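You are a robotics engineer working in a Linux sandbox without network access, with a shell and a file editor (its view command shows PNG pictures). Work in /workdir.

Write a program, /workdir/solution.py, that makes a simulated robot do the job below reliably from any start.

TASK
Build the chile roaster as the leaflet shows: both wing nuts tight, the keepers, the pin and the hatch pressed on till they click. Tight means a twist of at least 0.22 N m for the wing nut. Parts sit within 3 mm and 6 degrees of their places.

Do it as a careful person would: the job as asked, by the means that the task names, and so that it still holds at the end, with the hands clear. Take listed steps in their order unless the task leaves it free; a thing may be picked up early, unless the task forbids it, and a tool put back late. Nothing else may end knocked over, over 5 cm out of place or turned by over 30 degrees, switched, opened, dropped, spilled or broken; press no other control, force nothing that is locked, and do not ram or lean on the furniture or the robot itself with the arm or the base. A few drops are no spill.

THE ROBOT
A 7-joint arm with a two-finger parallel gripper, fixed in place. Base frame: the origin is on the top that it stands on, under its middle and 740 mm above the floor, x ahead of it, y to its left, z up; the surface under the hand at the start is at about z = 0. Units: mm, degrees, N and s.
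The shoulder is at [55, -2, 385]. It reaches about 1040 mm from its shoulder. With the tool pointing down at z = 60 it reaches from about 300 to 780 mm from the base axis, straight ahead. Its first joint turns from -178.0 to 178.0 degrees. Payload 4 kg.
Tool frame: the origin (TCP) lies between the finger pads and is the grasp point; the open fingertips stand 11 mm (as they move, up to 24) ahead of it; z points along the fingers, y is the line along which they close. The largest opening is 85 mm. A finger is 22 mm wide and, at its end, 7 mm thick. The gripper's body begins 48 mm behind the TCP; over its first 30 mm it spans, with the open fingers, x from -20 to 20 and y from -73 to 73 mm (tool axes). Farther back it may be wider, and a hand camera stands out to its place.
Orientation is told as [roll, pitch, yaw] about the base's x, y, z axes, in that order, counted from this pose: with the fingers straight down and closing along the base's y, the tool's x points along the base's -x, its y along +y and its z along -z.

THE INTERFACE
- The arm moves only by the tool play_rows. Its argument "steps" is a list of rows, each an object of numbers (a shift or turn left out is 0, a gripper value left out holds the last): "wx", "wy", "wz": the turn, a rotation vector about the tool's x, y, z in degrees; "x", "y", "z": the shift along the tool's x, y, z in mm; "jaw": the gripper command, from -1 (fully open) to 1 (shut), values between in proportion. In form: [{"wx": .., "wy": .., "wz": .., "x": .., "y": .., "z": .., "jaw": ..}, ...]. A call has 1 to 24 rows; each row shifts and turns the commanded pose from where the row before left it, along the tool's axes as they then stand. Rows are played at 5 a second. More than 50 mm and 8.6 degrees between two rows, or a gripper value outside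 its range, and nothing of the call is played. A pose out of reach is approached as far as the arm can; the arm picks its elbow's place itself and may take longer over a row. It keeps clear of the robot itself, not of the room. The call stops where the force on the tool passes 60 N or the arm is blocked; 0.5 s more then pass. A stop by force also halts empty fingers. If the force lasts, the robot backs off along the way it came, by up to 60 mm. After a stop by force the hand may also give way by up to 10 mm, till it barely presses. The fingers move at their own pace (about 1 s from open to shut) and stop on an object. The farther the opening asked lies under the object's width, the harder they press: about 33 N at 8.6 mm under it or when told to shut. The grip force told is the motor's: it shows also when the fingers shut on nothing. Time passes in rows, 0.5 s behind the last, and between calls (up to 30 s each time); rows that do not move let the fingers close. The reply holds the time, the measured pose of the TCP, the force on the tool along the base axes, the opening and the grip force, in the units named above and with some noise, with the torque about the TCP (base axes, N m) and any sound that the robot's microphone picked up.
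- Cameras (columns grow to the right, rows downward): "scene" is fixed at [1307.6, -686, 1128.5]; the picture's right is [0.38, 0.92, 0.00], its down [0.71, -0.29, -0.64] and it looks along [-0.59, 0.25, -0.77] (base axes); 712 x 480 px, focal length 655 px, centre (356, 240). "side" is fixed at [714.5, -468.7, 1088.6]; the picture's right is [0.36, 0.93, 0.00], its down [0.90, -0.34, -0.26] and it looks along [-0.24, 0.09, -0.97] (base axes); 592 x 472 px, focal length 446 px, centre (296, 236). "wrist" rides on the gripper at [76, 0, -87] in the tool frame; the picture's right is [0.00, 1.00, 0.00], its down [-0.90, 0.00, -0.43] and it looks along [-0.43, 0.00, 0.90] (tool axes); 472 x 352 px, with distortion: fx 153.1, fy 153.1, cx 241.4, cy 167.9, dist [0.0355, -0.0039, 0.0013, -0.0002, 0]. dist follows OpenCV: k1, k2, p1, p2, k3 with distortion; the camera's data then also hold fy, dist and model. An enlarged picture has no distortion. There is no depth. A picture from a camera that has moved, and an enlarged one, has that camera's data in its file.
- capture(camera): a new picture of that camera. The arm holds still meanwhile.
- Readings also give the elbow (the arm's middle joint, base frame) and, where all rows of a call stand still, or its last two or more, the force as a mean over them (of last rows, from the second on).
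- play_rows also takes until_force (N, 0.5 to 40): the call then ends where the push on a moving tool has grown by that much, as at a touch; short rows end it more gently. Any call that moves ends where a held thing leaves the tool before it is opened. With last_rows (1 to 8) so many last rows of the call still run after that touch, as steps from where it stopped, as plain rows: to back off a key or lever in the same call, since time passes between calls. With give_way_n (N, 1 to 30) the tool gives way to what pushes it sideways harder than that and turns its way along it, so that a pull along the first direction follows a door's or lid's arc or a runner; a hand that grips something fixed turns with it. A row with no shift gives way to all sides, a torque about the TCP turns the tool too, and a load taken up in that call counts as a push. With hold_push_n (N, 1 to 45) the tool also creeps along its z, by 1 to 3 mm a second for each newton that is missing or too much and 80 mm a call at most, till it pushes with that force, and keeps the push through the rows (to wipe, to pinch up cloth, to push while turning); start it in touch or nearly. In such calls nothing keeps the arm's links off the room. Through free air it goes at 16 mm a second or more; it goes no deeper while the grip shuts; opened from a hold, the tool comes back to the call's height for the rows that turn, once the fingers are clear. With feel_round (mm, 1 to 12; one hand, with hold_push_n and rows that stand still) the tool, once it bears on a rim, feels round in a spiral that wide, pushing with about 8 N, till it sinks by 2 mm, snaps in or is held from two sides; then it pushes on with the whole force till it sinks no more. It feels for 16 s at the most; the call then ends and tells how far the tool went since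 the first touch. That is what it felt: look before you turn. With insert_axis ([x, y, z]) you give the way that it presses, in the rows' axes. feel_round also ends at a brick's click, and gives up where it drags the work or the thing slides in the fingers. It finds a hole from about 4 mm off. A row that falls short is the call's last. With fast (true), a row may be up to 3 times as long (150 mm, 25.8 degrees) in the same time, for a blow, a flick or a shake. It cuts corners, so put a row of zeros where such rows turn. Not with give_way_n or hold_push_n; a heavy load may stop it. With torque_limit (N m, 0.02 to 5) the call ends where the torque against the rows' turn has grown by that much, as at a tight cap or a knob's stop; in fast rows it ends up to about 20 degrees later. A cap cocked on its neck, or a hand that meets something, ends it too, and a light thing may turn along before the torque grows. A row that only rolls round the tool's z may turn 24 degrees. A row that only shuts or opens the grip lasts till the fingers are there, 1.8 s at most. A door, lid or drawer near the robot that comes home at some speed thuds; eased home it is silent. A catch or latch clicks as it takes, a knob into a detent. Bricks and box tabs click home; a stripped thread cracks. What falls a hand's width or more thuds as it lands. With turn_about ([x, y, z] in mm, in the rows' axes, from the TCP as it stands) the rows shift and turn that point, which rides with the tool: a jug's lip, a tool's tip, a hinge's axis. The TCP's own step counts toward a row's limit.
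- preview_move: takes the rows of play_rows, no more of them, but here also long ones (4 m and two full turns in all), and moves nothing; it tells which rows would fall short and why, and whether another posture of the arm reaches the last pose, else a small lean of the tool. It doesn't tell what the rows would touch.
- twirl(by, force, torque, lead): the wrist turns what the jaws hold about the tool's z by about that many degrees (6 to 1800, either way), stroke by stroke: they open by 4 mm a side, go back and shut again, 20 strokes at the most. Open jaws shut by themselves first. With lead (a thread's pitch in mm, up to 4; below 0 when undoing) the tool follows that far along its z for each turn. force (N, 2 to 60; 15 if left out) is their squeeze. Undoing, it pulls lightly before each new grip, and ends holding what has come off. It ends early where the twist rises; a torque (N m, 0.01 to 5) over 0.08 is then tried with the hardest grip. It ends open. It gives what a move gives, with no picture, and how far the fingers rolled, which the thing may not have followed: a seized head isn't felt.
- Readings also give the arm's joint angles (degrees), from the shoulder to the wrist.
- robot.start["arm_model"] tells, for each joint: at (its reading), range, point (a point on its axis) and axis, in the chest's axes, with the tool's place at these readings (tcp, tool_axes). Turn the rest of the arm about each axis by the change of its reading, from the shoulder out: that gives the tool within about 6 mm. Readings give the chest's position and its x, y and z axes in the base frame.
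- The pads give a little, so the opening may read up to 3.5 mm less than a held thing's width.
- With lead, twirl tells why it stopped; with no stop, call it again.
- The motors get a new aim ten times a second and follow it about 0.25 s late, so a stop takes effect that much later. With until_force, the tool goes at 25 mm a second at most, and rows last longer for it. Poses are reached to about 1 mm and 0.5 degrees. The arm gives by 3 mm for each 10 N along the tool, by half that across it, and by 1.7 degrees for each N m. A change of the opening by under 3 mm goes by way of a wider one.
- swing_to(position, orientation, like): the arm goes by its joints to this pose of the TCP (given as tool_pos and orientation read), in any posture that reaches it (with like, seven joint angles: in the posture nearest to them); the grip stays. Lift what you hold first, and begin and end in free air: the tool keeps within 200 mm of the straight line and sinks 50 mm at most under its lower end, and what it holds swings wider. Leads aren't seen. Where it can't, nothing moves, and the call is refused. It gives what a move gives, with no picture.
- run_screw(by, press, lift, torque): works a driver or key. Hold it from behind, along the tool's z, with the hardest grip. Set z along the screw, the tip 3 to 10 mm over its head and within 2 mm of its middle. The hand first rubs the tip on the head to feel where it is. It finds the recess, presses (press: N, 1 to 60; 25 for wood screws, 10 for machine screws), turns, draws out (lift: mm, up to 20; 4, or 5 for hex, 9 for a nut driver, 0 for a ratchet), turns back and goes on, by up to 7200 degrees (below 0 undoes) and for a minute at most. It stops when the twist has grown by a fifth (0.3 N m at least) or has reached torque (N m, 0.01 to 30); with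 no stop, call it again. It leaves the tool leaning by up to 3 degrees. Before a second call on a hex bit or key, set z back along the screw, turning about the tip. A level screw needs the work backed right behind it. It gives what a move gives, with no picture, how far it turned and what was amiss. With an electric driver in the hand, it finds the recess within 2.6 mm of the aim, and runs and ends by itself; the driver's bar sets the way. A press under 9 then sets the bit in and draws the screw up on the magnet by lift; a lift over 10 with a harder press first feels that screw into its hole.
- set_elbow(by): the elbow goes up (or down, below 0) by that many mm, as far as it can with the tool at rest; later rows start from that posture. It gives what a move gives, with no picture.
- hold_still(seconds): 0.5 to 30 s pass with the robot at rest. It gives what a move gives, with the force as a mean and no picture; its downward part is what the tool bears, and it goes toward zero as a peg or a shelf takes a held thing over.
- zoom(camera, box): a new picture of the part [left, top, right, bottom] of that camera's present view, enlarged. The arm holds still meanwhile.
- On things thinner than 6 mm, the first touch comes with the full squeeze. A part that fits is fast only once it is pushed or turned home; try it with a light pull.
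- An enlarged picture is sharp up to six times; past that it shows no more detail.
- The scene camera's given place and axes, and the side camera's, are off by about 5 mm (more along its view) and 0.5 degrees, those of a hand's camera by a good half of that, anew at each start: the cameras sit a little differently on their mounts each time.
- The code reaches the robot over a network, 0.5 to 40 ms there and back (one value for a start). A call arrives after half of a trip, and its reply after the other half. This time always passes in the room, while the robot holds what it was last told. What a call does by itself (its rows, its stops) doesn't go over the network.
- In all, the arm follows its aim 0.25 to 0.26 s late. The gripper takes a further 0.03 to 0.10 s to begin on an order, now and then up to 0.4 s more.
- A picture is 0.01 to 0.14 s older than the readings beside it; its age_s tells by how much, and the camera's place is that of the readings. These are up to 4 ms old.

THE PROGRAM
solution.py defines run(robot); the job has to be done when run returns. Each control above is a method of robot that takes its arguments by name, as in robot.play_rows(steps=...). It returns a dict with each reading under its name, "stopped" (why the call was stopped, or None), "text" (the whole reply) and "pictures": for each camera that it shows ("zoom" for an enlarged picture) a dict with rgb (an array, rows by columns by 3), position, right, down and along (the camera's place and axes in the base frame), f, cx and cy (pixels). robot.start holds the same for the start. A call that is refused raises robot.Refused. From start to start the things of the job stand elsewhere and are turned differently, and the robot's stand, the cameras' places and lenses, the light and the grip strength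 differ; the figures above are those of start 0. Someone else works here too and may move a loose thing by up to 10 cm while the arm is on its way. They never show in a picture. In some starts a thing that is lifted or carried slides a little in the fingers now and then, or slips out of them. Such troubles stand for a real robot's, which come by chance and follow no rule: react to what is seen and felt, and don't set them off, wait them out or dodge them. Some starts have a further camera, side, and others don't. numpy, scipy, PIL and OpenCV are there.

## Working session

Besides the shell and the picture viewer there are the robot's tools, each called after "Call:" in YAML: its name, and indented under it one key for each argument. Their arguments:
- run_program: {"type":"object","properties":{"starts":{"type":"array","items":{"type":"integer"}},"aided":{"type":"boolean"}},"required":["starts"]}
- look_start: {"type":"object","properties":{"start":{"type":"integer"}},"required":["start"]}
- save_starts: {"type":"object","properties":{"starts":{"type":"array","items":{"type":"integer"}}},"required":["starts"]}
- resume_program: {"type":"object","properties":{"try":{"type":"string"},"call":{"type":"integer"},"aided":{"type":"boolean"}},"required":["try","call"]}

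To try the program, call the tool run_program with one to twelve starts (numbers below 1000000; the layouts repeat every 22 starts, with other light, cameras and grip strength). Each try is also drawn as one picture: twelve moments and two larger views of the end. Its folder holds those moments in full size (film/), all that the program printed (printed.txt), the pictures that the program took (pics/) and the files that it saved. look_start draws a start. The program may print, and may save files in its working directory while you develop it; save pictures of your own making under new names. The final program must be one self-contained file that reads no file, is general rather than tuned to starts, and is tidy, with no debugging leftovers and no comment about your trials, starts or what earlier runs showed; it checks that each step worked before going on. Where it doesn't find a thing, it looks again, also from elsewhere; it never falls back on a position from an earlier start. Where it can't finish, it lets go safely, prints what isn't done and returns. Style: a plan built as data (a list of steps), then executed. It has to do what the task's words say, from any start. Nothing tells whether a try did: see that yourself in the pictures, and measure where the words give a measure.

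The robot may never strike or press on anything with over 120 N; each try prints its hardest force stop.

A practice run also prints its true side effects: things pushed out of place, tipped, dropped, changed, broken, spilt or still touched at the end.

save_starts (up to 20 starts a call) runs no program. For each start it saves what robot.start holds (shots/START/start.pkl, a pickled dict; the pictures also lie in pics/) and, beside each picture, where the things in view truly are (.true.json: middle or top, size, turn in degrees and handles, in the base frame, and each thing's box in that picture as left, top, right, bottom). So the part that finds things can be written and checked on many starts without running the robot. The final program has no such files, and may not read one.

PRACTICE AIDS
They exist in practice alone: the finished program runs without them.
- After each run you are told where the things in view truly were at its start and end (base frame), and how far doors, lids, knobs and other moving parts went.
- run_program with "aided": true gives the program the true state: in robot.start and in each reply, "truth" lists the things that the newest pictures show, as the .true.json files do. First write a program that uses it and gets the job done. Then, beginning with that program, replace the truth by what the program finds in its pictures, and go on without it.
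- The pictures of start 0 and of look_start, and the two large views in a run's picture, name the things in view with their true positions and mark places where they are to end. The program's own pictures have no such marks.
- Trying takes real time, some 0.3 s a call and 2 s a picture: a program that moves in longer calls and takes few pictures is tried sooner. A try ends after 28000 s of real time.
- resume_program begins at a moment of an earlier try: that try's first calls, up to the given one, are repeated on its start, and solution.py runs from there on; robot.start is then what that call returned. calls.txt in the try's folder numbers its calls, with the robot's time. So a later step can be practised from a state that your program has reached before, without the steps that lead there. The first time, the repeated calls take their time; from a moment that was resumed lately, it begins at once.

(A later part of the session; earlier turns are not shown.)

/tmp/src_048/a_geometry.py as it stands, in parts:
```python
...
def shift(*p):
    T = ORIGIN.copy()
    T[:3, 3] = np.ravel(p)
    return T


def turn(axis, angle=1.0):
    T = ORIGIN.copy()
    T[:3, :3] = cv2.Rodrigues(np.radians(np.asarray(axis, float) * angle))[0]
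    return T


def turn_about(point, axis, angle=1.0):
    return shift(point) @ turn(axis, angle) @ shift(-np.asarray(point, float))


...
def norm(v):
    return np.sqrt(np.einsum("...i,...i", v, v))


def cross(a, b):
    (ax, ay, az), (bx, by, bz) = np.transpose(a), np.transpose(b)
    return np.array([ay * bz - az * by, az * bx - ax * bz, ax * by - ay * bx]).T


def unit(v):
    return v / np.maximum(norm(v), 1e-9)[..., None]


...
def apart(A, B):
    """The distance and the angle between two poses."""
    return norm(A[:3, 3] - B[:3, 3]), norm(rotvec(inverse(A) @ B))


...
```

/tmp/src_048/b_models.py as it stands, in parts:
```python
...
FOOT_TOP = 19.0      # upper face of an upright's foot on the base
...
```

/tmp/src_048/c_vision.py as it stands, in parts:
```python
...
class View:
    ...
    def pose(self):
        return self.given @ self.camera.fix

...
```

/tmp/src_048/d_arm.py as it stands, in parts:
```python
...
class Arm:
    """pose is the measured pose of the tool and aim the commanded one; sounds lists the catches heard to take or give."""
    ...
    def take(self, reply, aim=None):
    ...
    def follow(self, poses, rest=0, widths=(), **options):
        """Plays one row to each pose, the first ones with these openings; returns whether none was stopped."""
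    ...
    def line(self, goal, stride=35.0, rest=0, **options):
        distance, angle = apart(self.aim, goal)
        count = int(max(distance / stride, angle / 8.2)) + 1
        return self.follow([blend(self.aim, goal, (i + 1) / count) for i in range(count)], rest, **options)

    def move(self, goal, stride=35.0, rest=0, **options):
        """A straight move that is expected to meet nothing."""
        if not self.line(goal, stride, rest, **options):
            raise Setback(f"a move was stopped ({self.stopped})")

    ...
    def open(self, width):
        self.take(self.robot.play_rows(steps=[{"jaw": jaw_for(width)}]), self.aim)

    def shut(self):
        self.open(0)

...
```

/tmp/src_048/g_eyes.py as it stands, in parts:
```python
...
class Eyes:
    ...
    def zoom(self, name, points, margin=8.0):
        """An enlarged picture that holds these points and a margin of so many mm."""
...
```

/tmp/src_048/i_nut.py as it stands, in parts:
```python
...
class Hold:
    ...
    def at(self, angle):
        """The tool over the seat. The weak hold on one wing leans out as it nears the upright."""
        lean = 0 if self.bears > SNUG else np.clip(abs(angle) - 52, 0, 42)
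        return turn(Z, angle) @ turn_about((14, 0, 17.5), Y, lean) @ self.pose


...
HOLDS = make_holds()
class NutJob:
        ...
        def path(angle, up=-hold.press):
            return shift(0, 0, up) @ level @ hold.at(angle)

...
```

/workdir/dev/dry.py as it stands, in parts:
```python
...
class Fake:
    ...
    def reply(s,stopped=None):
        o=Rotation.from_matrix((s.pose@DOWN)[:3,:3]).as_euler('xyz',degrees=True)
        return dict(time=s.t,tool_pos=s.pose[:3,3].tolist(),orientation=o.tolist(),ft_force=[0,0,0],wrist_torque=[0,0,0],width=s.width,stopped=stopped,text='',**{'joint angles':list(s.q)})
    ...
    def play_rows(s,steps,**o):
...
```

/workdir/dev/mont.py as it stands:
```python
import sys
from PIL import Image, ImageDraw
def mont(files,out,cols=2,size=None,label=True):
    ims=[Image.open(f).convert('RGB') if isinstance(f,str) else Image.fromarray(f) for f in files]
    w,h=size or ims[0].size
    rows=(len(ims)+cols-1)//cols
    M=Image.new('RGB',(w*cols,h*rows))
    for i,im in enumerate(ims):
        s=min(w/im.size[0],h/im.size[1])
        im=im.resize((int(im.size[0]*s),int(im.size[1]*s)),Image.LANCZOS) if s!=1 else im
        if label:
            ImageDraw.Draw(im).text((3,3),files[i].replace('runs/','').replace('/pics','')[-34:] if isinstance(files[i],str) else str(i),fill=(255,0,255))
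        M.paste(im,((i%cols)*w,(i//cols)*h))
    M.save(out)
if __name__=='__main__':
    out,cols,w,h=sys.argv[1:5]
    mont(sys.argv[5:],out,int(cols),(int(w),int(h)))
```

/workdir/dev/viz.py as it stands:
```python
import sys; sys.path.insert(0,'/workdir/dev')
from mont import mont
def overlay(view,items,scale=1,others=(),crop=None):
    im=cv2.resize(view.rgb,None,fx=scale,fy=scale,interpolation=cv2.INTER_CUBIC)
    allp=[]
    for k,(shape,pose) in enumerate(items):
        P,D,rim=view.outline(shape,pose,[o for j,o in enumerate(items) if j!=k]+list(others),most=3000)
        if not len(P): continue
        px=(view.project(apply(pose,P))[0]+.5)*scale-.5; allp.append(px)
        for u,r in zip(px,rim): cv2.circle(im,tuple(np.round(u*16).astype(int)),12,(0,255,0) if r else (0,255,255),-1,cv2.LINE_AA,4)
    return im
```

```bash
cd /workdir; P=runs/048_start205/pics; python dev/mont.py /tmp/m.png 3 430 330 $P/363_zoom.png $P/374_zoom.png $P/398_zoom.png runs/048_start211/pics/637_zoom.png runs/048_start211/pics/652_zoom.png runs/048_start211/pics/668_zoom.png runs/048_start211/pics/687_zoom.png; sed -n '630,690p' runs/048_start211/calls.txt | tr '\n' ';'; cat dev/hooks.py dev/core.py
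```

```text
630 1006.1 s play_rows;631 1008.6 s play_rows;632 1010.2 s play_rows;633 1013.3 s play_rows;634 1015.1 s play_rows;635 1016.5 s play_rows;636 1017.6 s play_rows;637 1017.6 s zoom;638 1018.6 s play_rows;639 1020.1 s play_rows;640 1022.8 s play_rows;641 1023.9 s play_rows;642 1025.0 s play_rows;643 1026.2 s play_rows;644 1027.3 s play_rows;645 1028.0 s play_rows;646 1028.7 s play_rows;647 1029.4 s play_rows;648 1030.2 s play_rows;649 1031.1 s play_rows;650 1032.8 s play_rows;651 1034.2 s play_rows;652 1034.2 s zoom;653 1036.3 s play_rows;654 1037.8 s play_rows;655 1039.2 s play_rows;656 1040.3 s play_rows;657 1041.5 s play_rows;658 1042.6 s play_rows;659 1043.7 s play_rows;660 1044.8 s play_rows;661 1045.5 s play_rows;662 1046.2 s play_rows;663 1047.0 s play_rows;664 1048.2 s play_rows;665 1050.2 s play_rows;666 1051.5 s play_rows;667 1052.7 s play_rows;668 1052.7 s zoom;669 1053.8 s play_rows;670 1055.3 s play_rows;671 1056.3 s play_rows;672 1057.5 s play_rows;673 1060.3 s swing_to;674 1061.8 s play_rows;675 1063.3 s play_rows;676 1065.1 s play_rows;677 1066.2 s play_rows;678 1067.3 s play_rows;679 1068.5 s play_rows;680 1069.2 s play_rows;681 1069.9 s play_rows;682 1070.6 s play_rows;683 1071.3 s play_rows;684 1072.7 s play_rows;685 1074.0 s play_rows;686 1075.1 s play_rows;687 1075.1 s zoom;688 1076.8 s play_rows;689 1078.4 s play_rows;690 1079.3 s play_rows;import json,re
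_N=[0]; _F=[None]; LOG=[sys.stdout]
def note(*a):
    f=_F[0]; t=f.arm.reply['time'] if f else 0
    if t>LIMIT[0] and LOG[0] is not sys.stdout: LIMIT[0]=1e9; raise SystemExit('time')
    def r(x):
        if isinstance(x,(float,np.floating)): return f'{x:.2f}'.rstrip('0').rstrip('.')
        if isinstance(x,np.ndarray): return '['+' '.join(r(float(v)) for v in x.ravel())+']'
        if isinstance(x,(tuple,list)): return '('+' '.join(r(v) for v in x)+')'
        return str(x)[:110]
    print(f'{t:.0f}',*[r(x) for x in a],flush=True,file=LOG[0])
def trace(tag,bodies,views,before,n=""):
    _N[0]+=1
    if _F[0] is None: return
    for b,p in list(zip(bodies,before))[:1]:
        note(f'fit{_N[0]}',tag,'d',b.axes.T@(apply(b.pose,b.shape.middle)-apply(p,b.shape.middle)),'r',b.axes.T@rotvec(b.pose@inverse(p)),'sup',b.support,b.samples,n if n!=1 else '')
    ims=[overlay(v,[p for b in bodies for p in b.parts]) for v in views]
    if ims: mont(ims,f'fit{_N[0]:03d}.jpg',len(ims),(472,352),False)
KIND={'roaster base':'base','roaster upright':'upright','flame spreader':'spreader','mesh drum':'drum','crank':'crank','wing nut':'nut','axle keeper':'keeper','drum hatch':'hatch','linch pin':'pin','crank holder':'holder','chile roaster leaflet':'leaflet'}
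def true_things(T):
    out=[]
    for t in T:
        k=KIND[t['name']]; c=np.array(t['centre'],float); R=turn(Z,t['yaw']); sh=SHAPES[k]
        if k=='leaflet': P=placed(R,(c[0],c[1],0))@shift(0,-96,0)
        elif k=='pin' and t['tilt']>170: P=placed(R@turn(X,180),(c[0],c[1],37.2))
        elif k=='pin' and t['tilt']>20: P=shift(c)@R@turn(X,t['tilt'])@shift(0,0,-18.6)
        elif k=='crank' and t['tilt']>20: P=shift(c)@R@turn(X,t['tilt'])@shift(-sh.middle)
        elif k=='crank': P=shift(c)@R@shift(-sh.middle)
        else: P=placed(R,(c[0],c[1],0))@shift(-sh.middle[0],0,-sh.low[2] if k!='base' else 0)
        out.append(Thing(k,P))
    return out
def seed(f,robot):
    """things from the saved truth of the layout whose base is nearest"""
    from truth import truth
    tp=np.array(robot.start['tool_pos'])
    s=min(range(20),key=lambda s:norm(np.array(pickle.load(open(f'/workdir/shots/{s}/start.pkl','rb'))['tool_pos'])-tp))
    T=truth(s)
    if not any('leaflet' in t['name'] for t in T): T+= [LEAF[s]] if s in LEAF else []
    f.cell.things+=true_things(T); f.layout=s
    b=f.cell.one('base'); b.host=f.cell.one("stand")
    if f.cell.every('leaflet') and f.cell.one('leaflet').pose[:3,0]@b.pose[:3,0]<0: b.pose=b.pose@turn(Z,180)
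    f.parts['base']=b; f.cell.table=ConvexHull(np.vstack([t.middle[:2] for t in f.cell.things])).equations
    note('layout',s,sorted(t.kind for t in f.cell.things))
LEAF={}; LIMIT=[2500]; VARIANT=[0,0]
def save(f,tag):
    c=f.cell; ix=lambda t:None if t is None or t not in c.things else c.things.index(t)
    if c.held or not f.parts: return
    pickle.dump(dict(things=[(t.kind,t.pose,ix(t.host)) for t in c.things],fix={k:x.fix for k,x in f.eyes.cameras.items()},start=f.first,aim=f.arm.aim,tag=tag,
        pos=f.arm.reply['tool_pos'],table=c.table,sounds=f.arm.sounds,parts={k:ix(t) for k,t in f.parts.items()}),open(f"ck_{f.arm.reply['time']:.1f}.pkl",'wb'))
    note('CHECKPOINT',tag,f.arm.reply['time'],'cpu',round(time.process_time()),'rss',resource.getrusage(resource.RUSAGE_SELF).ru_maxrss//1024)
def restore(f,d):
    T=f.cell.things=[Thing(k,p) for k,p,_ in d['things']]
    for t,(_,_,h) in zip(T,d['things']): t.host=None if h is None else T[h]
    for k,x in d['fix'].items(): f.eyes.cameras[k].fix=x
    f.parts={k:None if i is None else T[i] for k,i in d['parts'].items()}; f.cell.table=d['table']; f.first=d['start']; f.tag=d['tag']; f.arm.sounds=list(d.get('sounds',[])); f.clicked=[f.parts[n] for n in ('left keeper','right keeper','linch pin','hatch') if n in f.parts]
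def begin(robot):
    st=robot.start; LOG[0]=open('log.txt','w')
    if st['time']==0:
        f=Fitter(robot); _F[0]=f; f.first=st; f.tag=None; return f
    c=[pickle.load(open(p,'rb')) for p in sorted(glob.glob(f"/workdir/runs/*/ck_*.pkl")) if abs(float(p.split('ck_')[1][:-4])-st['time'])<8]
    d=min(c[::-1],key=lambda d:round(norm(np.array(d['pos'])-st['tool_pos'])))
    robot.start=d['start']; f=Fitter(robot); _F[0]=f; f.arm.take(st,d['aim']); restore(f,d)
    note('RESUMED',d['tag']); return f
DBG=[]
def keep_views(views):
    mont([overlay(v,_F[0].cell.scenery()[1:]) for v in views],'survey.jpg',2,(1000,700),False)
    names={id(c):n for n,c in _F[0].eyes.cameras.items()}
    pickle.dump([dict(name=names[id(v.camera)],rgb=cv2.imencode('.png',v.rgb)[1],given=v.given,f=v.f,centre=v.centre,fix=v.camera.fix,blockers=[p for s,p in v.blockers]) for v in views],open('views.pkl','wb'))

import traceback
def note_trace(e):
    if not isinstance(e,Setback): traceback.print_exc(file=LOG[0]); print('BUG',repr(e)[:200])
import os; os.environ['OMP_NUM_THREADS']='1'; os.environ['OPENBLAS_NUM_THREADS']='1'
import resource,glob,pickle,sys,time
sys.path.insert(0,'/workdir/dev')
for _f in sorted(glob.glob('/workdir/src/*.py')): exec(compile(open(_f).read(),_f,'exec'))
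exec(open('/workdir/dev/viz.py').read())
np.set_printoptions(precision=1,suppress=True,linewidth=170)
exec(open('/workdir/dev/hooks.py').read())Traceback (most recent call last):
  File "/workdir/dev/mont.py", line 17, in <module>
    mont(sys.argv[5:],out,int(cols),(int(w),int(h)))
    ~~~~^^^^^^^^^^^^^^^^^^^^^^^^^^^^^^^^^^^^^^^^^^^^
  File "/workdir/dev/mont.py", line 4, in mont
    ims=[Image.open(f).convert('RGB') if isinstance(f,str) else Image.fromarray(f) for f in files]
         ~~~~~~~~~~^^^
    fp = builtins.open(filename, "rb")
FileNotFoundError: [Errno 2] No such file or directory: 'runs/048_start205/pics/363_zoom.png'
```

View /tmp/m.png

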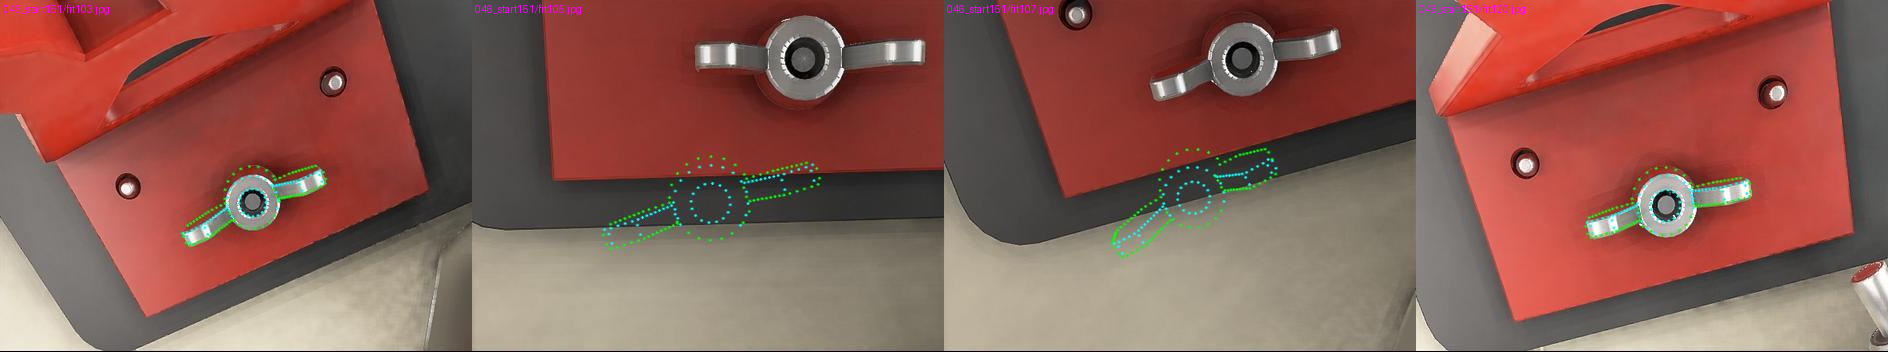

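```bash
cd /workdir; ls runs/048_start205/pics | grep png | sed 's/_.*//' | sort -n | awk '$1>340 && $1<420' | tr '\n' ' '; echo; ls runs/048_start211/pics | grep png | sed 's/_.*//' | sort -n | awk '$1>620 && $1<700' | tr '\n' ' '; echo; grep -c zoom runs/048_start205/calls.txt; ls runs/048_start205/pics | grep -c png; cat runs/048_start205/pics/118_zoom.json
```

```text
341 349 361 371 383 395 406 417 
621 630 638 650 660 671 682 690 
346
349
{"position": [184.9, 729.8, 692.1], "right": [-0.8777, -0.4792, 0.0], "down": [-0.2864, 0.5246, -0.8017], "along": [0.3842, -0.7037, -0.5977], "f": 2499.1, "cx": 65.5, "cy": 41.3, "age_s": 0.024}
```

```bash
cd /workdir; cat > dev/picof.py <<'E'
import sys,glob,os
def pics(run):
    calls=[int(l.split()[0]) for l in open(f'/workdir/runs/{run}/calls.txt') if 'zoom' in l]
    P=sorted(glob.glob(f'/workdir/runs/{run}/pics/*_zoom.png'),key=lambda p:int(os.path.basename(p).split('_')[0]))
    return dict(zip(calls,P))
if __name__=='__main__':
    d=pics(sys.argv[1]); print(' '.join(d[int(c)] for c in sys.argv[2:]))
E
python dev/mont.py /tmp/m.png 4 430 330 $(python dev/picof.py 048_start205 363 374 398 404) $(python dev/picof.py 048_start211 637 652 668 687)
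```

```text
(no output)
```

View /tmp/m.png

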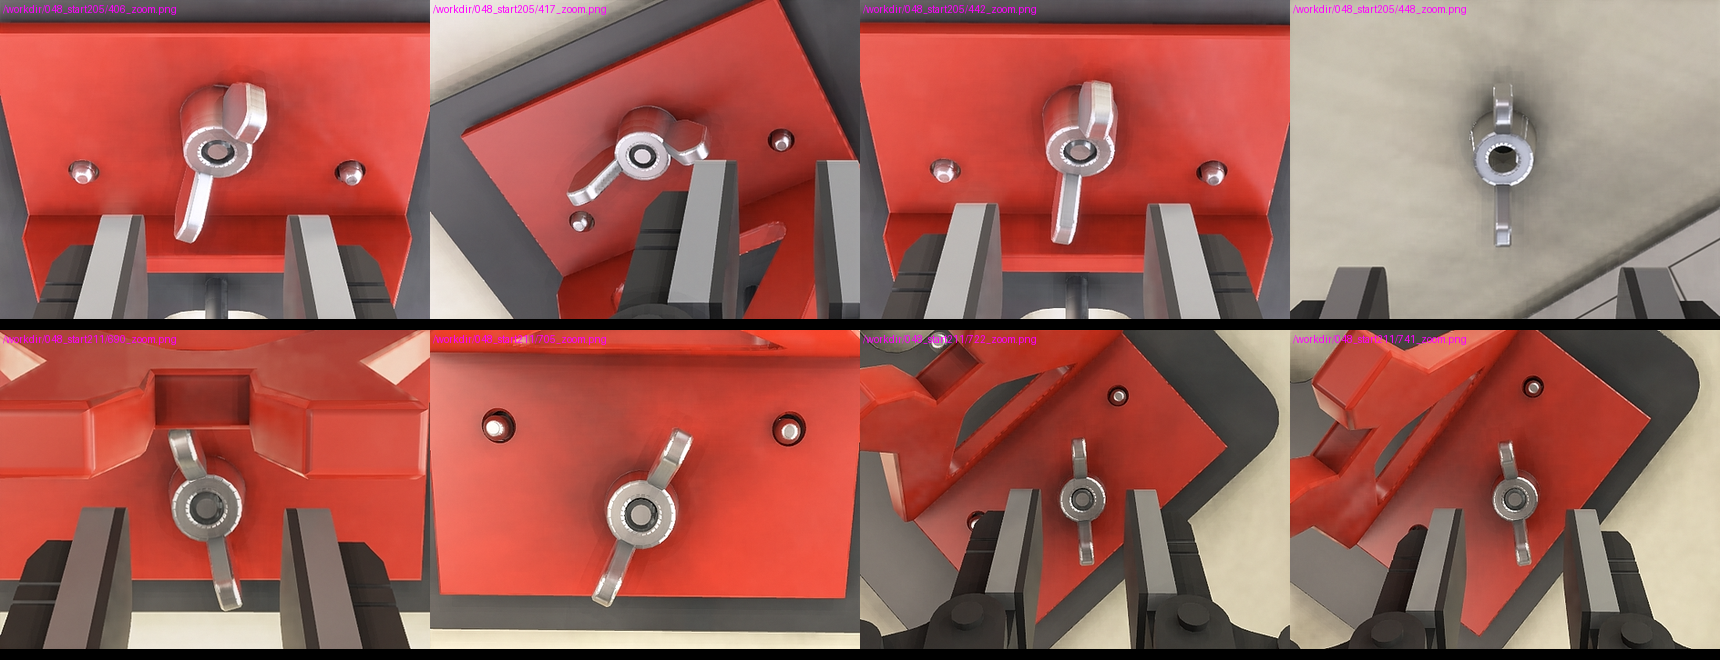

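```bash
cd /workdir; cp solution.py /tmp/built_048.py; cat > solution.py <<'E'
exec(open('/workdir/dev/core.py').read())
def run(robot):
    arm=Arm(robot)
    def state(tag,n=8,pic=False):
        T=[];F=[]
        for _ in range(n):
            arm.take(robot.play_rows(steps=[{'z':0}]),arm.aim); T.append(arm.torque); F.append(arm.force)
        r=robot.capture(camera='wrist'); tr=r['truth']
        nut=min((t for t in tr if t['name']=='wing nut'),key=lambda t:norm(np.array(t['centre'])-arm.pose[:3,3]))
        base=[t for t in tr if t['name']=='roaster base'][0]
        c=np.array(nut['centre'],float); T=np.mean(T,0); F=np.mean(F,0)
        print(tag,'nut',round((nut['yaw']-base['yaw']+90)%180-90,1),'base',base['yaw'],'twist %.3f'%(T+cross(arm.pose[:3,3]-c,F)/1000)[2],'T',T.round(2).tolist(),'F',F.round(1),'w',arm.width,'tcp-nut',(arm.pose[:3,3]-c).round(1),'ori',arm.reply['orientation'])
        if pic:
            robot.zoom(camera='wrist',box=[150,120,330,300])
            for cam in ('scene','side'):
                if cam in cams:
                    p=cams[cam]; d=c-np.array(p['position']); u=p['cx']+p['f']*(d@p['right'])/(d@p['along']); v=p['cy']+p['f']*(d@p['down'])/(d@p['along'])
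                    robot.zoom(camera=cam,box=[int(u-50),int(v-45),int(u+50),int(v+25)])
        return c
    cams={}
    for cam in ('scene','side'):
        try: cams[cam]=robot.capture(camera=cam)['pictures'][cam]
        except robot.Refused: pass
    print(arm.joints, robot.start['wrist_torque'], robot.start['ft_force'])
    c=state('at 390',pic=True)
    for k in range(5):
        arm.follow([turn_about(c,Z,-3)@arm.aim],rest=2); state(f'+{3*k+3}',4)
    arm.open(26); state('open',pic=True)
    arm.move(shift(0,0,25)@arm.aim); state('up')
E
```

```text
(no output)
```

Call:
resume_program:
  try: "048_start205"
  call: 390
  aided: true

```text
start 205: the program ran to its end; ended at 661 s after 67 calls; force stops 0; side effects: none; picture: runs/049_start205/film.png
truly, at the start (base frame, mm): roaster base middle [513.0, -39.0, 19.0], turned 135.0 degrees; roaster upright middle [487.0, 209.0, 56.0], turned 9.0 degrees; roaster upright middle [665.0, -29.0, 56.0], turned -133.0 degrees; flame spreader middle [613.0, -318.0, 8.0], turned -130.0 degrees; mesh drum middle [208.0, 106.0, 46.0], turned 126.0 degrees; crank middle [423.0, 208.0, 10.0], turned -69.0 degrees; wing nut middle [617.0, 59.0, 11.0], turned -52.0 degrees; axle keeper middle [324.0, -51.0, 9.0], turned -119.0 degrees; wing nut middle [361.0, -143.0, 11.0], turned -170.0 degrees; axle keeper middle [829.0, -240.0, 9.0], turned 43.0 degrees; drum hatch middle [471.0, -202.0, 15.0], turned 49.0 degrees; linch pin middle [366.0, 292.0, 19.0], turned 83.0 degrees; chile roaster leaflet middle [309.0, -288.0, 133.0], turned 135.0 degrees
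truly, at the end (base frame, mm): roaster base middle [537.0, -21.0, 19.0], turned 146.0 degrees; roaster upright middle [634.0, -87.0, 70.0], turned -34.0 degrees; roaster upright middle [440.0, 46.0, 70.0], turned 146.0 degrees; flame spreader middle [613.0, -318.0, 8.0], turned -130.0 degrees; mesh drum middle [208.0, 106.0, 46.0], turned 126.0 degrees; crank middle [423.0, 208.0, 10.0], turned -69.0 degrees; wing nut middle [641.0, -92.0, 30.0], turned -61.0 degrees; axle keeper middle [324.0, -51.0, 9.0], turned -119.0 degrees; wing nut middle [361.0, -143.0, 11.0], turned -170.0 degrees; axle keeper middle [829.0, -240.0, 9.0], turned 43.0 degrees; drum hatch middle [471.0, -202.0, 15.0], turned 49.0 degrees; linch pin middle [366.0, 292.0, 19.0], turned 83.0 degrees; chile roaster leaflet middle [309.0, -288.0, 133.0], turned 135.0 degrees; crank holder middle [313.0, 206.0, 46.0], turned 159.0 degrees
[-17.5  68.4  -4.6  59.7  -8.1  61.5 -48.9] [-0.22, 0.24, 0.46] [-0.9, -3.3, -0.4]
at 390 nut -14.0 base 146.0 twist 0.388 T [-0.19, 0.29, 0.4] F [-2.2 -1.8 -0.1] w 14.5 tcp-nut [ 2.2 -5.1 17.9] ori [0.8, -14.9, 111.1]
+3 nut -16.0 base 146.0 twist 0.412 T [-0.19, 0.29, 0.43] F [-2.5 -1.4 -0. ] w 14.4 tcp-nut [ 1.9 -5.1 17.8] ori [0.6, -15.0, 108.0]
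+6 nut -18.0 base 146.0 twist 0.407 T [-0.17, 0.3, 0.42] F [-2.8 -1.1  0.1] w 14.7 tcp-nut [ 1.6 -5.  17.7] ori [0.6, -15.1, 105.1]
+9 nut -21.0 base 146.0 twist 0.469 T [-0.16, 0.29, 0.48] F [-2.6 -1.2 -0.1] w 14.3 tcp-nut [ 1.1 -4.6 17.9] ori [0.7, -15.1, 102.1]
+12 nut -24.0 base 146.0 twist 0.492 T [-0.13, 0.3, 0.51] F [-3.2 -0.5 -0.1] w 14.9 tcp-nut [ 1.  -4.7 17.9] ori [0.8, -15.3, 99.1]
+15 nut -27.0 base 146.0 twist 0.502 T [-0.16, 0.3, 0.52] F [-3.1 -0.6 -0. ] w 14.9 tcp-nut [ 0.9 -4.8 17.8] ori [0.7, -15.4, 96.3]
open nut -26.0 base 145.0 twist 0.074 T [0.06, 0.12, 0.07] F [ 1.6 -1.9  1.7] w 26.6 tcp-nut [ 2.6 -6.3 19.3] ori [0.1, -15.2, 95.5]
up nut -27.0 base 146.0 twist 0.001 T [-0.0, 0.0, 0.0] F [ 0.1 -0.1 -0. ] w 26.6 tcp-nut [ 0.5 -5.6 42.9] ori [0.0, -15.2, 95.5]
```

```bash
cd /workdir; python - <<'E'
s=open('solution.py').read()
s=s[:s.index("    c=state('at 390'")]+'''    c=state('at 390',3)
    arm.open(26); arm.move(shift(0,0,25)@arm.aim); c=state('up',2)
    def now():
        tr=robot.capture(camera='wrist')['truth']
        nut=min((t for t in tr if t['name']=='wing nut'),key=lambda t:norm(np.array(t['centre'])-arm.pose[:3,3]))
        base=[t for t in tr if t['name']=='roaster base'][0]
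        return shift(*nut['centre'][:2],FOOT_TOP)@turn(Z,base['yaw']+180),(nut['yaw']-base['yaw']+90)%180-90
    for k,steps in ((1,8),(2,8),(5,7)):
        seat,a=now()
        hold=min((HOLDS[k],HOLDS[k+27]),key=lambda h:apart(seat@h.at(a),arm.pose)[1])
        path=lambda a,up=-hold.press: shift(0,0,up)@seat@hold.at(a)
        print('hold',k,a)
        arm.open(hold.opening); arm.move(path(a,21),rest=1); arm.line(path(a,0),5,until_force=6); arm.shut()
        if hold.press: arm.line(path(a),2)
        for i in range(steps):
            arm.follow([path(a-3*i-3)],rest=2)
            if i>1: state(f'+{3*i+3}',3)
        arm.line(path(a-3*steps+6*bool(hold.press),0),3); arm.open(hold.opening); arm.move(path(a-3*steps,21)); state('up',1)
'''
s=s.replace(",'tcp-nut',(arm.pose[:3,3]-c).round(1),'ori',arm.reply['orientation']","")
open('solution.py','w').write(s)
E
```

```text
(no output)
```

Call:
resume_program:
  try: "048_start205"
  call: 390
  aided: true

```text
start 205: the program ran to its end; ended at 719 s after 133 calls; force stops 0; side effects: none; picture: runs/050_start205/film.png
truly, at the start (base frame, mm): roaster base middle [513.0, -39.0, 19.0], turned 135.0 degrees; roaster upright middle [487.0, 209.0, 56.0], turned 9.0 degrees; roaster upright middle [665.0, -29.0, 56.0], turned -133.0 degrees; flame spreader middle [613.0, -318.0, 8.0], turned -130.0 degrees; mesh drum middle [208.0, 106.0, 46.0], turned 126.0 degrees; crank middle [423.0, 208.0, 10.0], turned -69.0 degrees; wing nut middle [617.0, 59.0, 11.0], turned -52.0 degrees; axle keeper middle [324.0, -51.0, 9.0], turned -119.0 degrees; wing nut middle [361.0, -143.0, 11.0], turned -170.0 degrees; axle keeper middle [829.0, -240.0, 9.0], turned 43.0 degrees; drum hatch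 middle [471.0, -202.0, 15.0], turned 49.0 degrees; linch pin middle [366.0, 292.0, 19.0], turned 83.0 degrees; chile roaster leaflet middle [309.0, -288.0, 133.0], turned 135.0 degrees
truly, at the end (base frame, mm): roaster base middle [537.0, -13.0, 19.0], turned 142.0 degrees; roaster upright middle [630.0, -85.0, 70.0], turned -37.0 degrees; roaster upright middle [444.0, 59.0, 70.0], turned 142.0 degrees; flame spreader middle [613.0, -318.0, 8.0], turned -130.0 degrees; mesh drum middle [208.0, 106.0, 46.0], turned 126.0 degrees; crank middle [423.0, 208.0, 10.0], turned -69.0 degrees; wing nut middle [637.0, -90.0, 30.0], turned -72.0 degrees; axle keeper middle [324.0, -51.0, 9.0], turned -119.0 degrees; wing nut middle [361.0, -143.0, 11.0], turned -170.0 degrees; axle keeper middle [829.0, -240.0, 9.0], turned 43.0 degrees; drum hatch middle [471.0, -202.0, 15.0], turned 49.0 degrees; linch pin middle [366.0, 292.0, 19.0], turned 83.0 degrees; chile roaster leaflet middle [309.0, -288.0, 133.0], turned 135.0 degrees; crank holder middle [313.0, 206.0, 46.0], turned 159.0 degrees
[-17.5  68.4  -4.6  59.7  -8.1  61.5 -48.9] [-0.22, 0.24, 0.46] [-0.9, -3.3, -0.4]
at 390 nut -12.0 base 146.0 twist 0.391 T [-0.19, 0.28, 0.41] F [-2.  -2.1 -0.2] w 14.8
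up nut -13.0 base 146.0 twist 0.019 T [0.0, 0.0, 0.02] F [-0.2 -0.   0.1] w 26.0
hold 1 -13.0
+9 nut -13.0 base 146.0 twist 0.144 T [-0.07, 0.14, 0.19] F [-5.2  0.  14.4] w 5.5
+12 nut -13.0 base 146.0 twist 0.159 T [-0.02, 0.21, 0.2] F [-5.  -0.3 14.5] w 6.1
+15 nut -13.0 base 146.0 twist 0.180 T [0.03, 0.2, 0.21] F [-3.6  0.5 14. ] w 6.4
+18 nut -13.0 base 146.0 twist 0.154 T [0.02, 0.23, 0.19] F [-3.6 -0.2 13.9] w 6.8
+21 nut -13.0 base 146.0 twist 0.168 T [0.01, 0.19, 0.18] F [-2.2  0.4 13.3] w 7.2
+24 nut -14.0 base 146.0 twist 0.168 T [0.05, 0.2, 0.17] F [-1.2  0.8 14.4] w 7.4
up nut -14.0 base 146.0 twist -0.017 T [-0.01, 0.01, -0.02] F [ 0.1  0.4 -0.1] w 12.7
hold 2 -14.0
+9 nut -15.0 base 146.0 twist 0.315 T [-0.07, 0.22, 0.31] F [ 1.1 -1.2  0.4] w 15.5
+12 nut -16.0 base 146.0 twist 0.325 T [-0.06, 0.21, 0.32] F [ 1.2 -1.4  0.5] w 16.0
+15 nut -17.0 base 146.0 twist 0.328 T [-0.06, 0.24, 0.32] F [ 1.9 -2.5  0.1] w 16.3
+18 nut -27.0 base 146.0 twist 0.403 T [0.2, 0.24, 0.42] F [-0.8 -3.1  2.2] w 14.9
+21 nut -31.0 base 145.0 twist 0.650 T [0.55, 0.53, 0.66] F [-0.9 -3.4  1.3] w 14.1
+24 nut -31.0 base 143.0 twist 0.628 T [0.53, 0.69, 0.65] F [-2.  -2.5  1.7] w 14.3
up nut -31.0 base 143.0 twist 0.021 T [0.0, 0.0, 0.02] F [-0.1  0.5  0. ] w 24.0
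hold 5 -31.0
+9 nut -32.0 base 143.0 twist 0.350 T [0.01, 0.12, 0.34] F [ 0.4 -0.5  0.4] w 15.8
+12 nut -32.0 base 142.0 twist 0.376 T [-0.03, 0.04, 0.34] F [ 2.2 -0.2  0.1] w 16.3
+15 nut -33.0 base 142.0 twist 0.383 T [0.03, 0.13, 0.36] F [ 1.  -2.5  0.3] w 16.8
+18 nut -33.0 base 142.0 twist 0.359 T [0.07, 0.14, 0.35] F [ 0.2 -3.   0.6] w 17.4
+21 nut -34.0 base 142.0 twist 0.378 T [0.02, 0.09, 0.34] F [ 2.2 -2.6  0.3] w 18.5
up nut -34.0 base 142.0 twist -0.028 T [0.02, 0.01, -0.03] F [ 0.2  0.2 -0. ] w 24.1
```

```bash
cd /workdir
cat > solution.py <<'E'
exec(open('/workdir/dev/core.py').read())
def run(robot):
    arm=Arm(robot); D=[]
    def now():
        tr=robot.capture(camera='wrist')['truth']
        nut=min((t for t in tr if t['name']=='wing nut'),key=lambda t:norm(np.array(t['centre'])-arm.pose[:3,3]))
        base=[t for t in tr if t['name']=='roaster base'][0]
        return shift(*nut['centre'][:2],FOOT_TOP)@turn(Z,base['yaw']+180),(nut['yaw']-base['yaw']+90)%180-90,base['yaw']
    def state(tag,n=3):
        T=[arm.torque];F=[arm.force]
        for _ in range(n):
            arm.take(robot.play_rows(steps=[{'z':0}]),arm.aim); T.append(arm.torque); F.append(arm.force)
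        seat,a,b=now(); T=np.mean(T,0); F=np.mean(F,0); M=T+cross(arm.pose[:3,3]-seat[:3,3]-5*Z,F)/1000
        print(tag,int(a),int(b),'tw %.2f bend %.2f'%(M[2],norm(M[:2])),F.round(0).astype(int),arm.width); D.append((tag,a,b,M,F,arm.width))
        return seat,M,F
    seat,M,F=state('0')
    for i in range(26):
        d=0 if i<3 else -1.5
        c=seat[:3,3]+5*Z; B=M*(1,1,0)
        arm.follow([shift(0.12*F*(1,1,0))@turn_about(c,unit(B),6*norm(B))@turn_about(c,Z,d)@arm.aim],rest=2); seat,M,F=state(f'n{i}')
    print(arm.reply['orientation'])
    pickle.dump(D,open('d.pkl','wb'))
    arm.open(26); arm.move(shift(0,0,25)@arm.aim); state('up')
E
```

```text
(no output)
```

Call:
resume_program:
  try: "048_start205"
  call: 390
  aided: true

```text
start 205: the program ran to its end; ended at 716 s after 140 calls; force stops 0; side effects: none; picture: runs/051_start205/film.png
truly, at the start (base frame, mm): roaster base middle [513.0, -39.0, 19.0], turned 135.0 degrees; roaster upright middle [487.0, 209.0, 56.0], turned 9.0 degrees; roaster upright middle [665.0, -29.0, 56.0], turned -133.0 degrees; flame spreader middle [613.0, -318.0, 8.0], turned -130.0 degrees; mesh drum middle [208.0, 106.0, 46.0], turned 126.0 degrees; crank middle [423.0, 208.0, 10.0], turned -69.0 degrees; wing nut middle [617.0, 59.0, 11.0], turned -52.0 degrees; axle keeper middle [324.0, -51.0, 9.0], turned -119.0 degrees; wing nut middle [361.0, -143.0, 11.0], turned -170.0 degrees; axle keeper middle [829.0, -240.0, 9.0], turned 43.0 degrees; drum hatch middle [471.0, -202.0, 15.0], turned 49.0 degrees; linch pin middle [366.0, 292.0, 19.0], turned 83.0 degrees; chile roaster leaflet middle [309.0, -288.0, 133.0], turned 135.0 degrees
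truly, at the end (base frame, mm): roaster base middle [535.0, -17.0, 19.0], turned 142.0 degrees; roaster upright middle [629.0, -89.0, 70.0], turned -37.0 degrees; roaster upright middle [442.0, 54.0, 70.0], turned 143.0 degrees; flame spreader middle [613.0, -318.0, 8.0], turned -130.0 degrees; mesh drum middle [208.0, 106.0, 46.0], turned 126.0 degrees; crank middle [423.0, 208.0, 10.0], turned -69.0 degrees; wing nut middle [635.0, -94.0, 30.0], turned -80.0 degrees; axle keeper middle [324.0, -51.0, 9.0], turned -119.0 degrees; wing nut middle [361.0, -143.0, 11.0], turned -170.0 degrees; axle keeper middle [829.0, -240.0, 9.0], turned 43.0 degrees; drum hatch middle [471.0, -202.0, 15.0], turned 49.0 degrees; linch pin middle [366.0, 292.0, 19.0], turned 83.0 degrees; chile roaster leaflet middle [309.0, -288.0, 133.0], turned 135.0 degrees; crank holder middle [313.0, 206.0, 46.0], turned 159.0 degrees
0 -12 146 tw 0.42 bend 0.27 [-2 -2  0] 14.8
n0 -13 146 tw 0.37 bend 0.26 [-2 -2  0] 14.4
n1 -13 146 tw 0.14 bend 0.10 [-2  1 -1] 14.1
n2 -13 146 tw 0.19 bend 0.09 [ 1  0 -3] 14.1
n3 -14 146 tw 0.21 bend 0.07 [-3  0 -2] 14.1
n4 -15 146 tw 0.32 bend 0.06 [-1 -1 -4] 14.2
n5 -16 146 tw 0.35 bend 0.04 [-3  0 -3] 14.2
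n6 -17 146 tw 0.34 bend 0.19 [ 0 -1 -2] 14.2
n7 -17 145 tw 0.39 bend 0.20 [ 1 -2 -1] 14.5
n8 -18 145 tw 0.37 bend 0.26 [-2 -1 -1] 14.6
n9 -20 145 tw 0.37 bend 0.19 [-1 -2 -1] 14.9
n10 -21 145 tw 0.39 bend 0.25 [-3 -1  0] 14.9
n11 -22 145 tw 0.45 bend 0.25 [ 1 -2 -1] 14.9
n12 -24 145 tw 0.48 bend 0.24 [ 0 -1 -1] 14.9
n13 -25 145 tw 0.49 bend 0.25 [ 1 -2 -1] 14.9
n14 -26 144 tw 0.48 bend 0.20 [-1 -2 -3] 14.8
n15 -27 144 tw 0.54 bend 0.09 [-1 -3 -2] 14.6
n16 -31 144 tw 0.28 bend 0.10 [-2  1 -1] 14.3
n17 -31 144 tw 0.62 bend 0.18 [-2 -2 -1] 14.5
n18 -34 144 tw 0.33 bend 0.19 [-3 -1  0] 14.1
n19 -35 144 tw 0.27 bend 0.39 [ 1 -2 -1] 14.1
n20 -36 144 tw 0.31 bend 0.22 [-2 -2  0] 14.7
n21 -37 143 tw 0.44 bend 0.62 [ 1 -3 -1] 14.0
n22 -37 143 tw 0.34 bend 0.28 [-3 -1  0] 14.9
n23 -38 143 tw 0.44 bend 0.21 [-2  1  0] 14.9
n24 -39 143 tw 0.49 bend 0.14 [-2  0  1] 14.9
n25 -43 143 tw 0.40 bend 0.46 [ 1 -2  0] 14.0
[7.7, -18.3, 74.7]
up -42 142 tw 0.00 bend 0.02 [0 0 0] 26.5
```

```bash
cd /workdir; ls runs/049_start205/pics | grep zoom.png; python dev/mont.py /tmp/m.png 3 560 460 $(ls runs/049_start205/pics/*zoom.png); grep -n "def hand_at" -A32 src/*.py | cut -d- -f3- | head -70; grep -n "def upright\|def nut\|def base" -A14 src/b_models.py | head -70
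```

```text
447_zoom.png
448_zoom.png
449_zoom.png
491_zoom.png
492_zoom.png
493_zoom.png
src/e_cell.py:47:def hand_at(width, whole=True):
    return make_hand(int(np.clip(round(width), 0, 85)), whole)


class Cell:
    """held is the thing in the fingers and in_hand its pose in the tool frame."""

    def __init__(self, robot):
        self.robot, self.arm = robot, Arm(robot)
        self.things = [Thing("stand", np.eye(4))]
        self.held, self.in_hand, self.table = None, None, None

    def every(self, kind):
        return [thing for thing in self.things if thing.kind == kind]

    def one(self, kind):
        return self.every(kind)[0]

    def scenery(self, *but):
        return [(thing.shape, thing.pose) for thing in self.things if thing not in but]

    def move(self, thing, pose):
        """Notes a new pose of a thing, and so of all that is fitted to it."""
        for other in self.things:
            if other.host is thing:
                self.move(other, pose @ inverse(thing.pose) @ other.pose)
        thing.pose = pose

    def moving(self, tool):
        """The shapes that go along with the tool."""
        shapes = [(hand_at(self.arm.width), tool)]
        return shapes + [(self.held.shape, tool @ self.in_hand)] if self.held else shapes
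```

View /tmp/m.png

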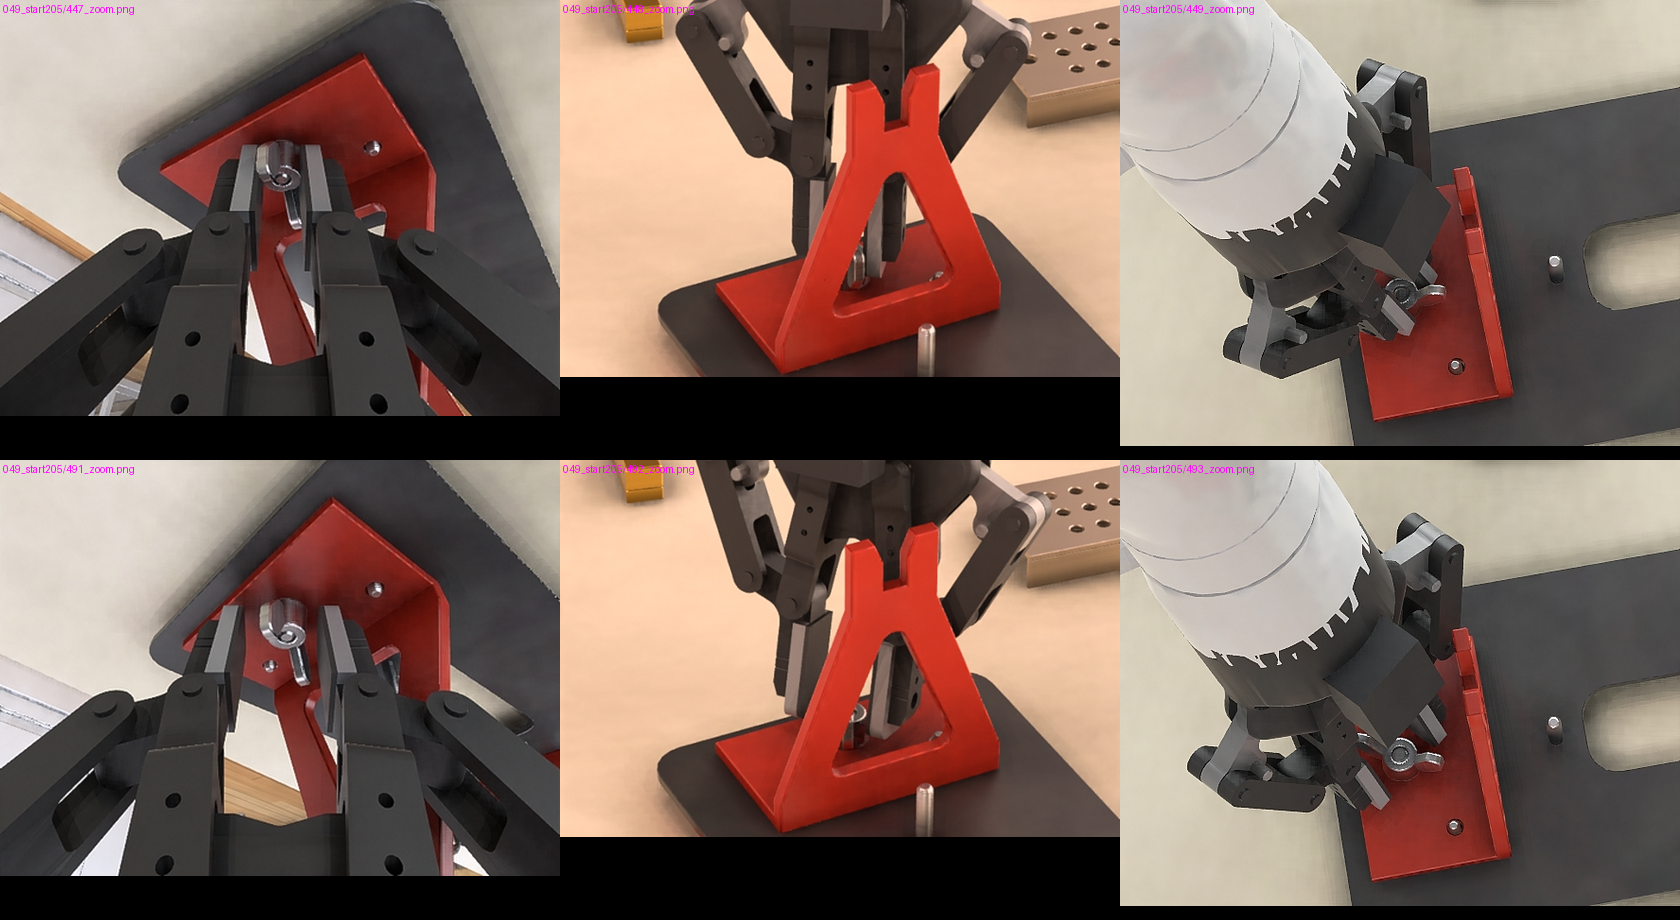

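```bash
cd /workdir; python - <<'E'
s=open('solution.py').read()
s=s[:s.index("    seat,M,F=state('0')")]+'''    arm.open(26); arm.move(shift(0,0,25)@arm.aim)
    def go(k,steps,sign,stride=3,skip=1):
        seat,a,b=now()
        hold=min((HOLDS[k],HOLDS[k+27]),key=lambda h:apart(seat@h.at(a),arm.pose)[1])
        path=lambda a,up=0: shift(0,0,up)@seat@hold.at(a)
        if sign>0: a+=30
        print('hold',k,a,sign)
        arm.open(hold.opening); arm.move(path(a,21),rest=1); arm.line(path(a,0),5,until_force=6); arm.shut()
        for i in range(1,steps+1):
            arm.follow([path(a+sign*stride*i)],rest=2)
            if i>skip: state(f'{sign*stride*i}',2)
        arm.open(hold.opening); arm.move(shift(0,0,21)@arm.aim)
    go(5,4,-1,skip=0)
    go(5,9,1,4)
    go(5,17,-1)
'''
open('solution.py','w').write(s)
E
```

```text
(no output)
```

Call:
resume_program:
  try: "048_start205"
  call: 390
  aided: true

```text
start 205: the program ran to its end; ended at 720 s after 137 calls; force stops 0; side effects: none; picture: runs/052_start205/film.png
truly, at the start (base frame, mm): roaster base middle [513.0, -39.0, 19.0], turned 135.0 degrees; roaster upright middle [487.0, 209.0, 56.0], turned 9.0 degrees; roaster upright middle [665.0, -29.0, 56.0], turned -133.0 degrees; flame spreader middle [613.0, -318.0, 8.0], turned -130.0 degrees; mesh drum middle [208.0, 106.0, 46.0], turned 126.0 degrees; crank middle [423.0, 208.0, 10.0], turned -69.0 degrees; wing nut middle [617.0, 59.0, 11.0], turned -52.0 degrees; axle keeper middle [324.0, -51.0, 9.0], turned -119.0 degrees; wing nut middle [361.0, -143.0, 11.0], turned -170.0 degrees; axle keeper middle [829.0, -240.0, 9.0], turned 43.0 degrees; drum hatch middle [471.0, -202.0, 15.0], turned 49.0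 degrees; linch pin middle [366.0, 292.0, 19.0], turned 83.0 degrees; chile roaster leaflet middle [309.0, -288.0, 133.0], turned 135.0 degrees
truly, at the end (base frame, mm): roaster base middle [537.0, -21.0, 19.0], turned 146.0 degrees; roaster upright middle [634.0, -87.0, 70.0], turned -34.0 degrees; roaster upright middle [439.0, 45.0, 70.0], turned 146.0 degrees; flame spreader middle [613.0, -318.0, 8.0], turned -130.0 degrees; mesh drum middle [208.0, 106.0, 46.0], turned 126.0 degrees; crank middle [423.0, 208.0, 10.0], turned -69.0 degrees; wing nut middle [641.0, -92.0, 30.0], turned -49.0 degrees; axle keeper middle [324.0, -51.0, 9.0], turned -119.0 degrees; wing nut middle [361.0, -143.0, 11.0], turned -170.0 degrees; axle keeper middle [829.0, -240.0, 9.0], turned 43.0 degrees; drum hatch middle [471.0, -202.0, 15.0], turned 49.0 degrees; linch pin middle [366.0, 292.0, 19.0], turned 83.0 degrees; chile roaster leaflet middle [309.0, -288.0, 133.0], turned 135.0 degrees
hold 5 -12.0 -1
-3 -12 146 tw 0.29 bend 0.13 [-2 -1  3] 14.5
-6 -13 146 tw 0.30 bend 0.13 [-1  0  3] 15.0
-9 -14 146 tw 0.28 bend 0.17 [ 0 -1  3] 15.1
-12 -14 146 tw 0.29 bend 0.16 [ 0 -1  3] 16.1
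hold 5 16.0 1
8 -11 146 tw -0.23 bend 0.07 [-2  1  0] 14.4
12 -7 146 tw -0.21 bend 0.09 [-2  2  0] 14.4
16 -3 146 tw -0.17 bend 0.03 [2 1 0] 14.4
20 1 146 tw -0.17 bend 0.07 [1 3 0] 14.4
24 5 146 tw -0.16 bend 0.10 [1 3 0] 14.4
28 9 146 tw -0.11 bend 0.07 [1 3 0] 14.4
32 14 146 tw -0.07 bend 0.10 [1 2 0] 14.4
36 18 146 tw -0.06 bend 0.03 [0 3 0] 14.4
hold 5 18.0 -1
-6 13 146 tw 0.09 bend 0.04 [0 0 0] 14.1
-9 10 146 tw 0.10 bend 0.05 [0 0 0] 14.1
-12 8 146 tw 0.10 bend 0.05 [-1 -2  0] 14.1
-15 5 146 tw 0.13 bend 0.14 [0 0 0] 14.0
-18 2 146 tw 0.15 bend 0.13 [-3  1  1] 14.0
-21 0 146 tw 0.19 bend 0.06 [-4  0  1] 14.2
-24 -3 146 tw 0.22 bend 0.14 [-3 -1  1] 14.2
-27 -5 146 tw 0.24 bend 0.12 [-4  0  1] 14.2
-30 -7 146 tw 0.26 bend 0.10 [-3  0  1] 14.7
-33 -8 146 tw 0.30 bend 0.10 [-2  1  0] 15.3
-36 -9 146 tw 0.31 bend 0.14 [0 0 0] 15.4
-39 -10 146 tw 0.30 bend 0.14 [-1  2  1] 15.8
-42 -12 146 tw 0.30 bend 0.10 [1 0 0] 16.8
-45 -13 146 tw 0.34 bend 0.13 [1 0 0] 17.3
-48 -14 146 tw 0.32 bend 0.16 [ 0 -1  0] 17.4
-51 -15 146 tw 0.34 bend 0.24 [ 2 -3  0] 17.9
```

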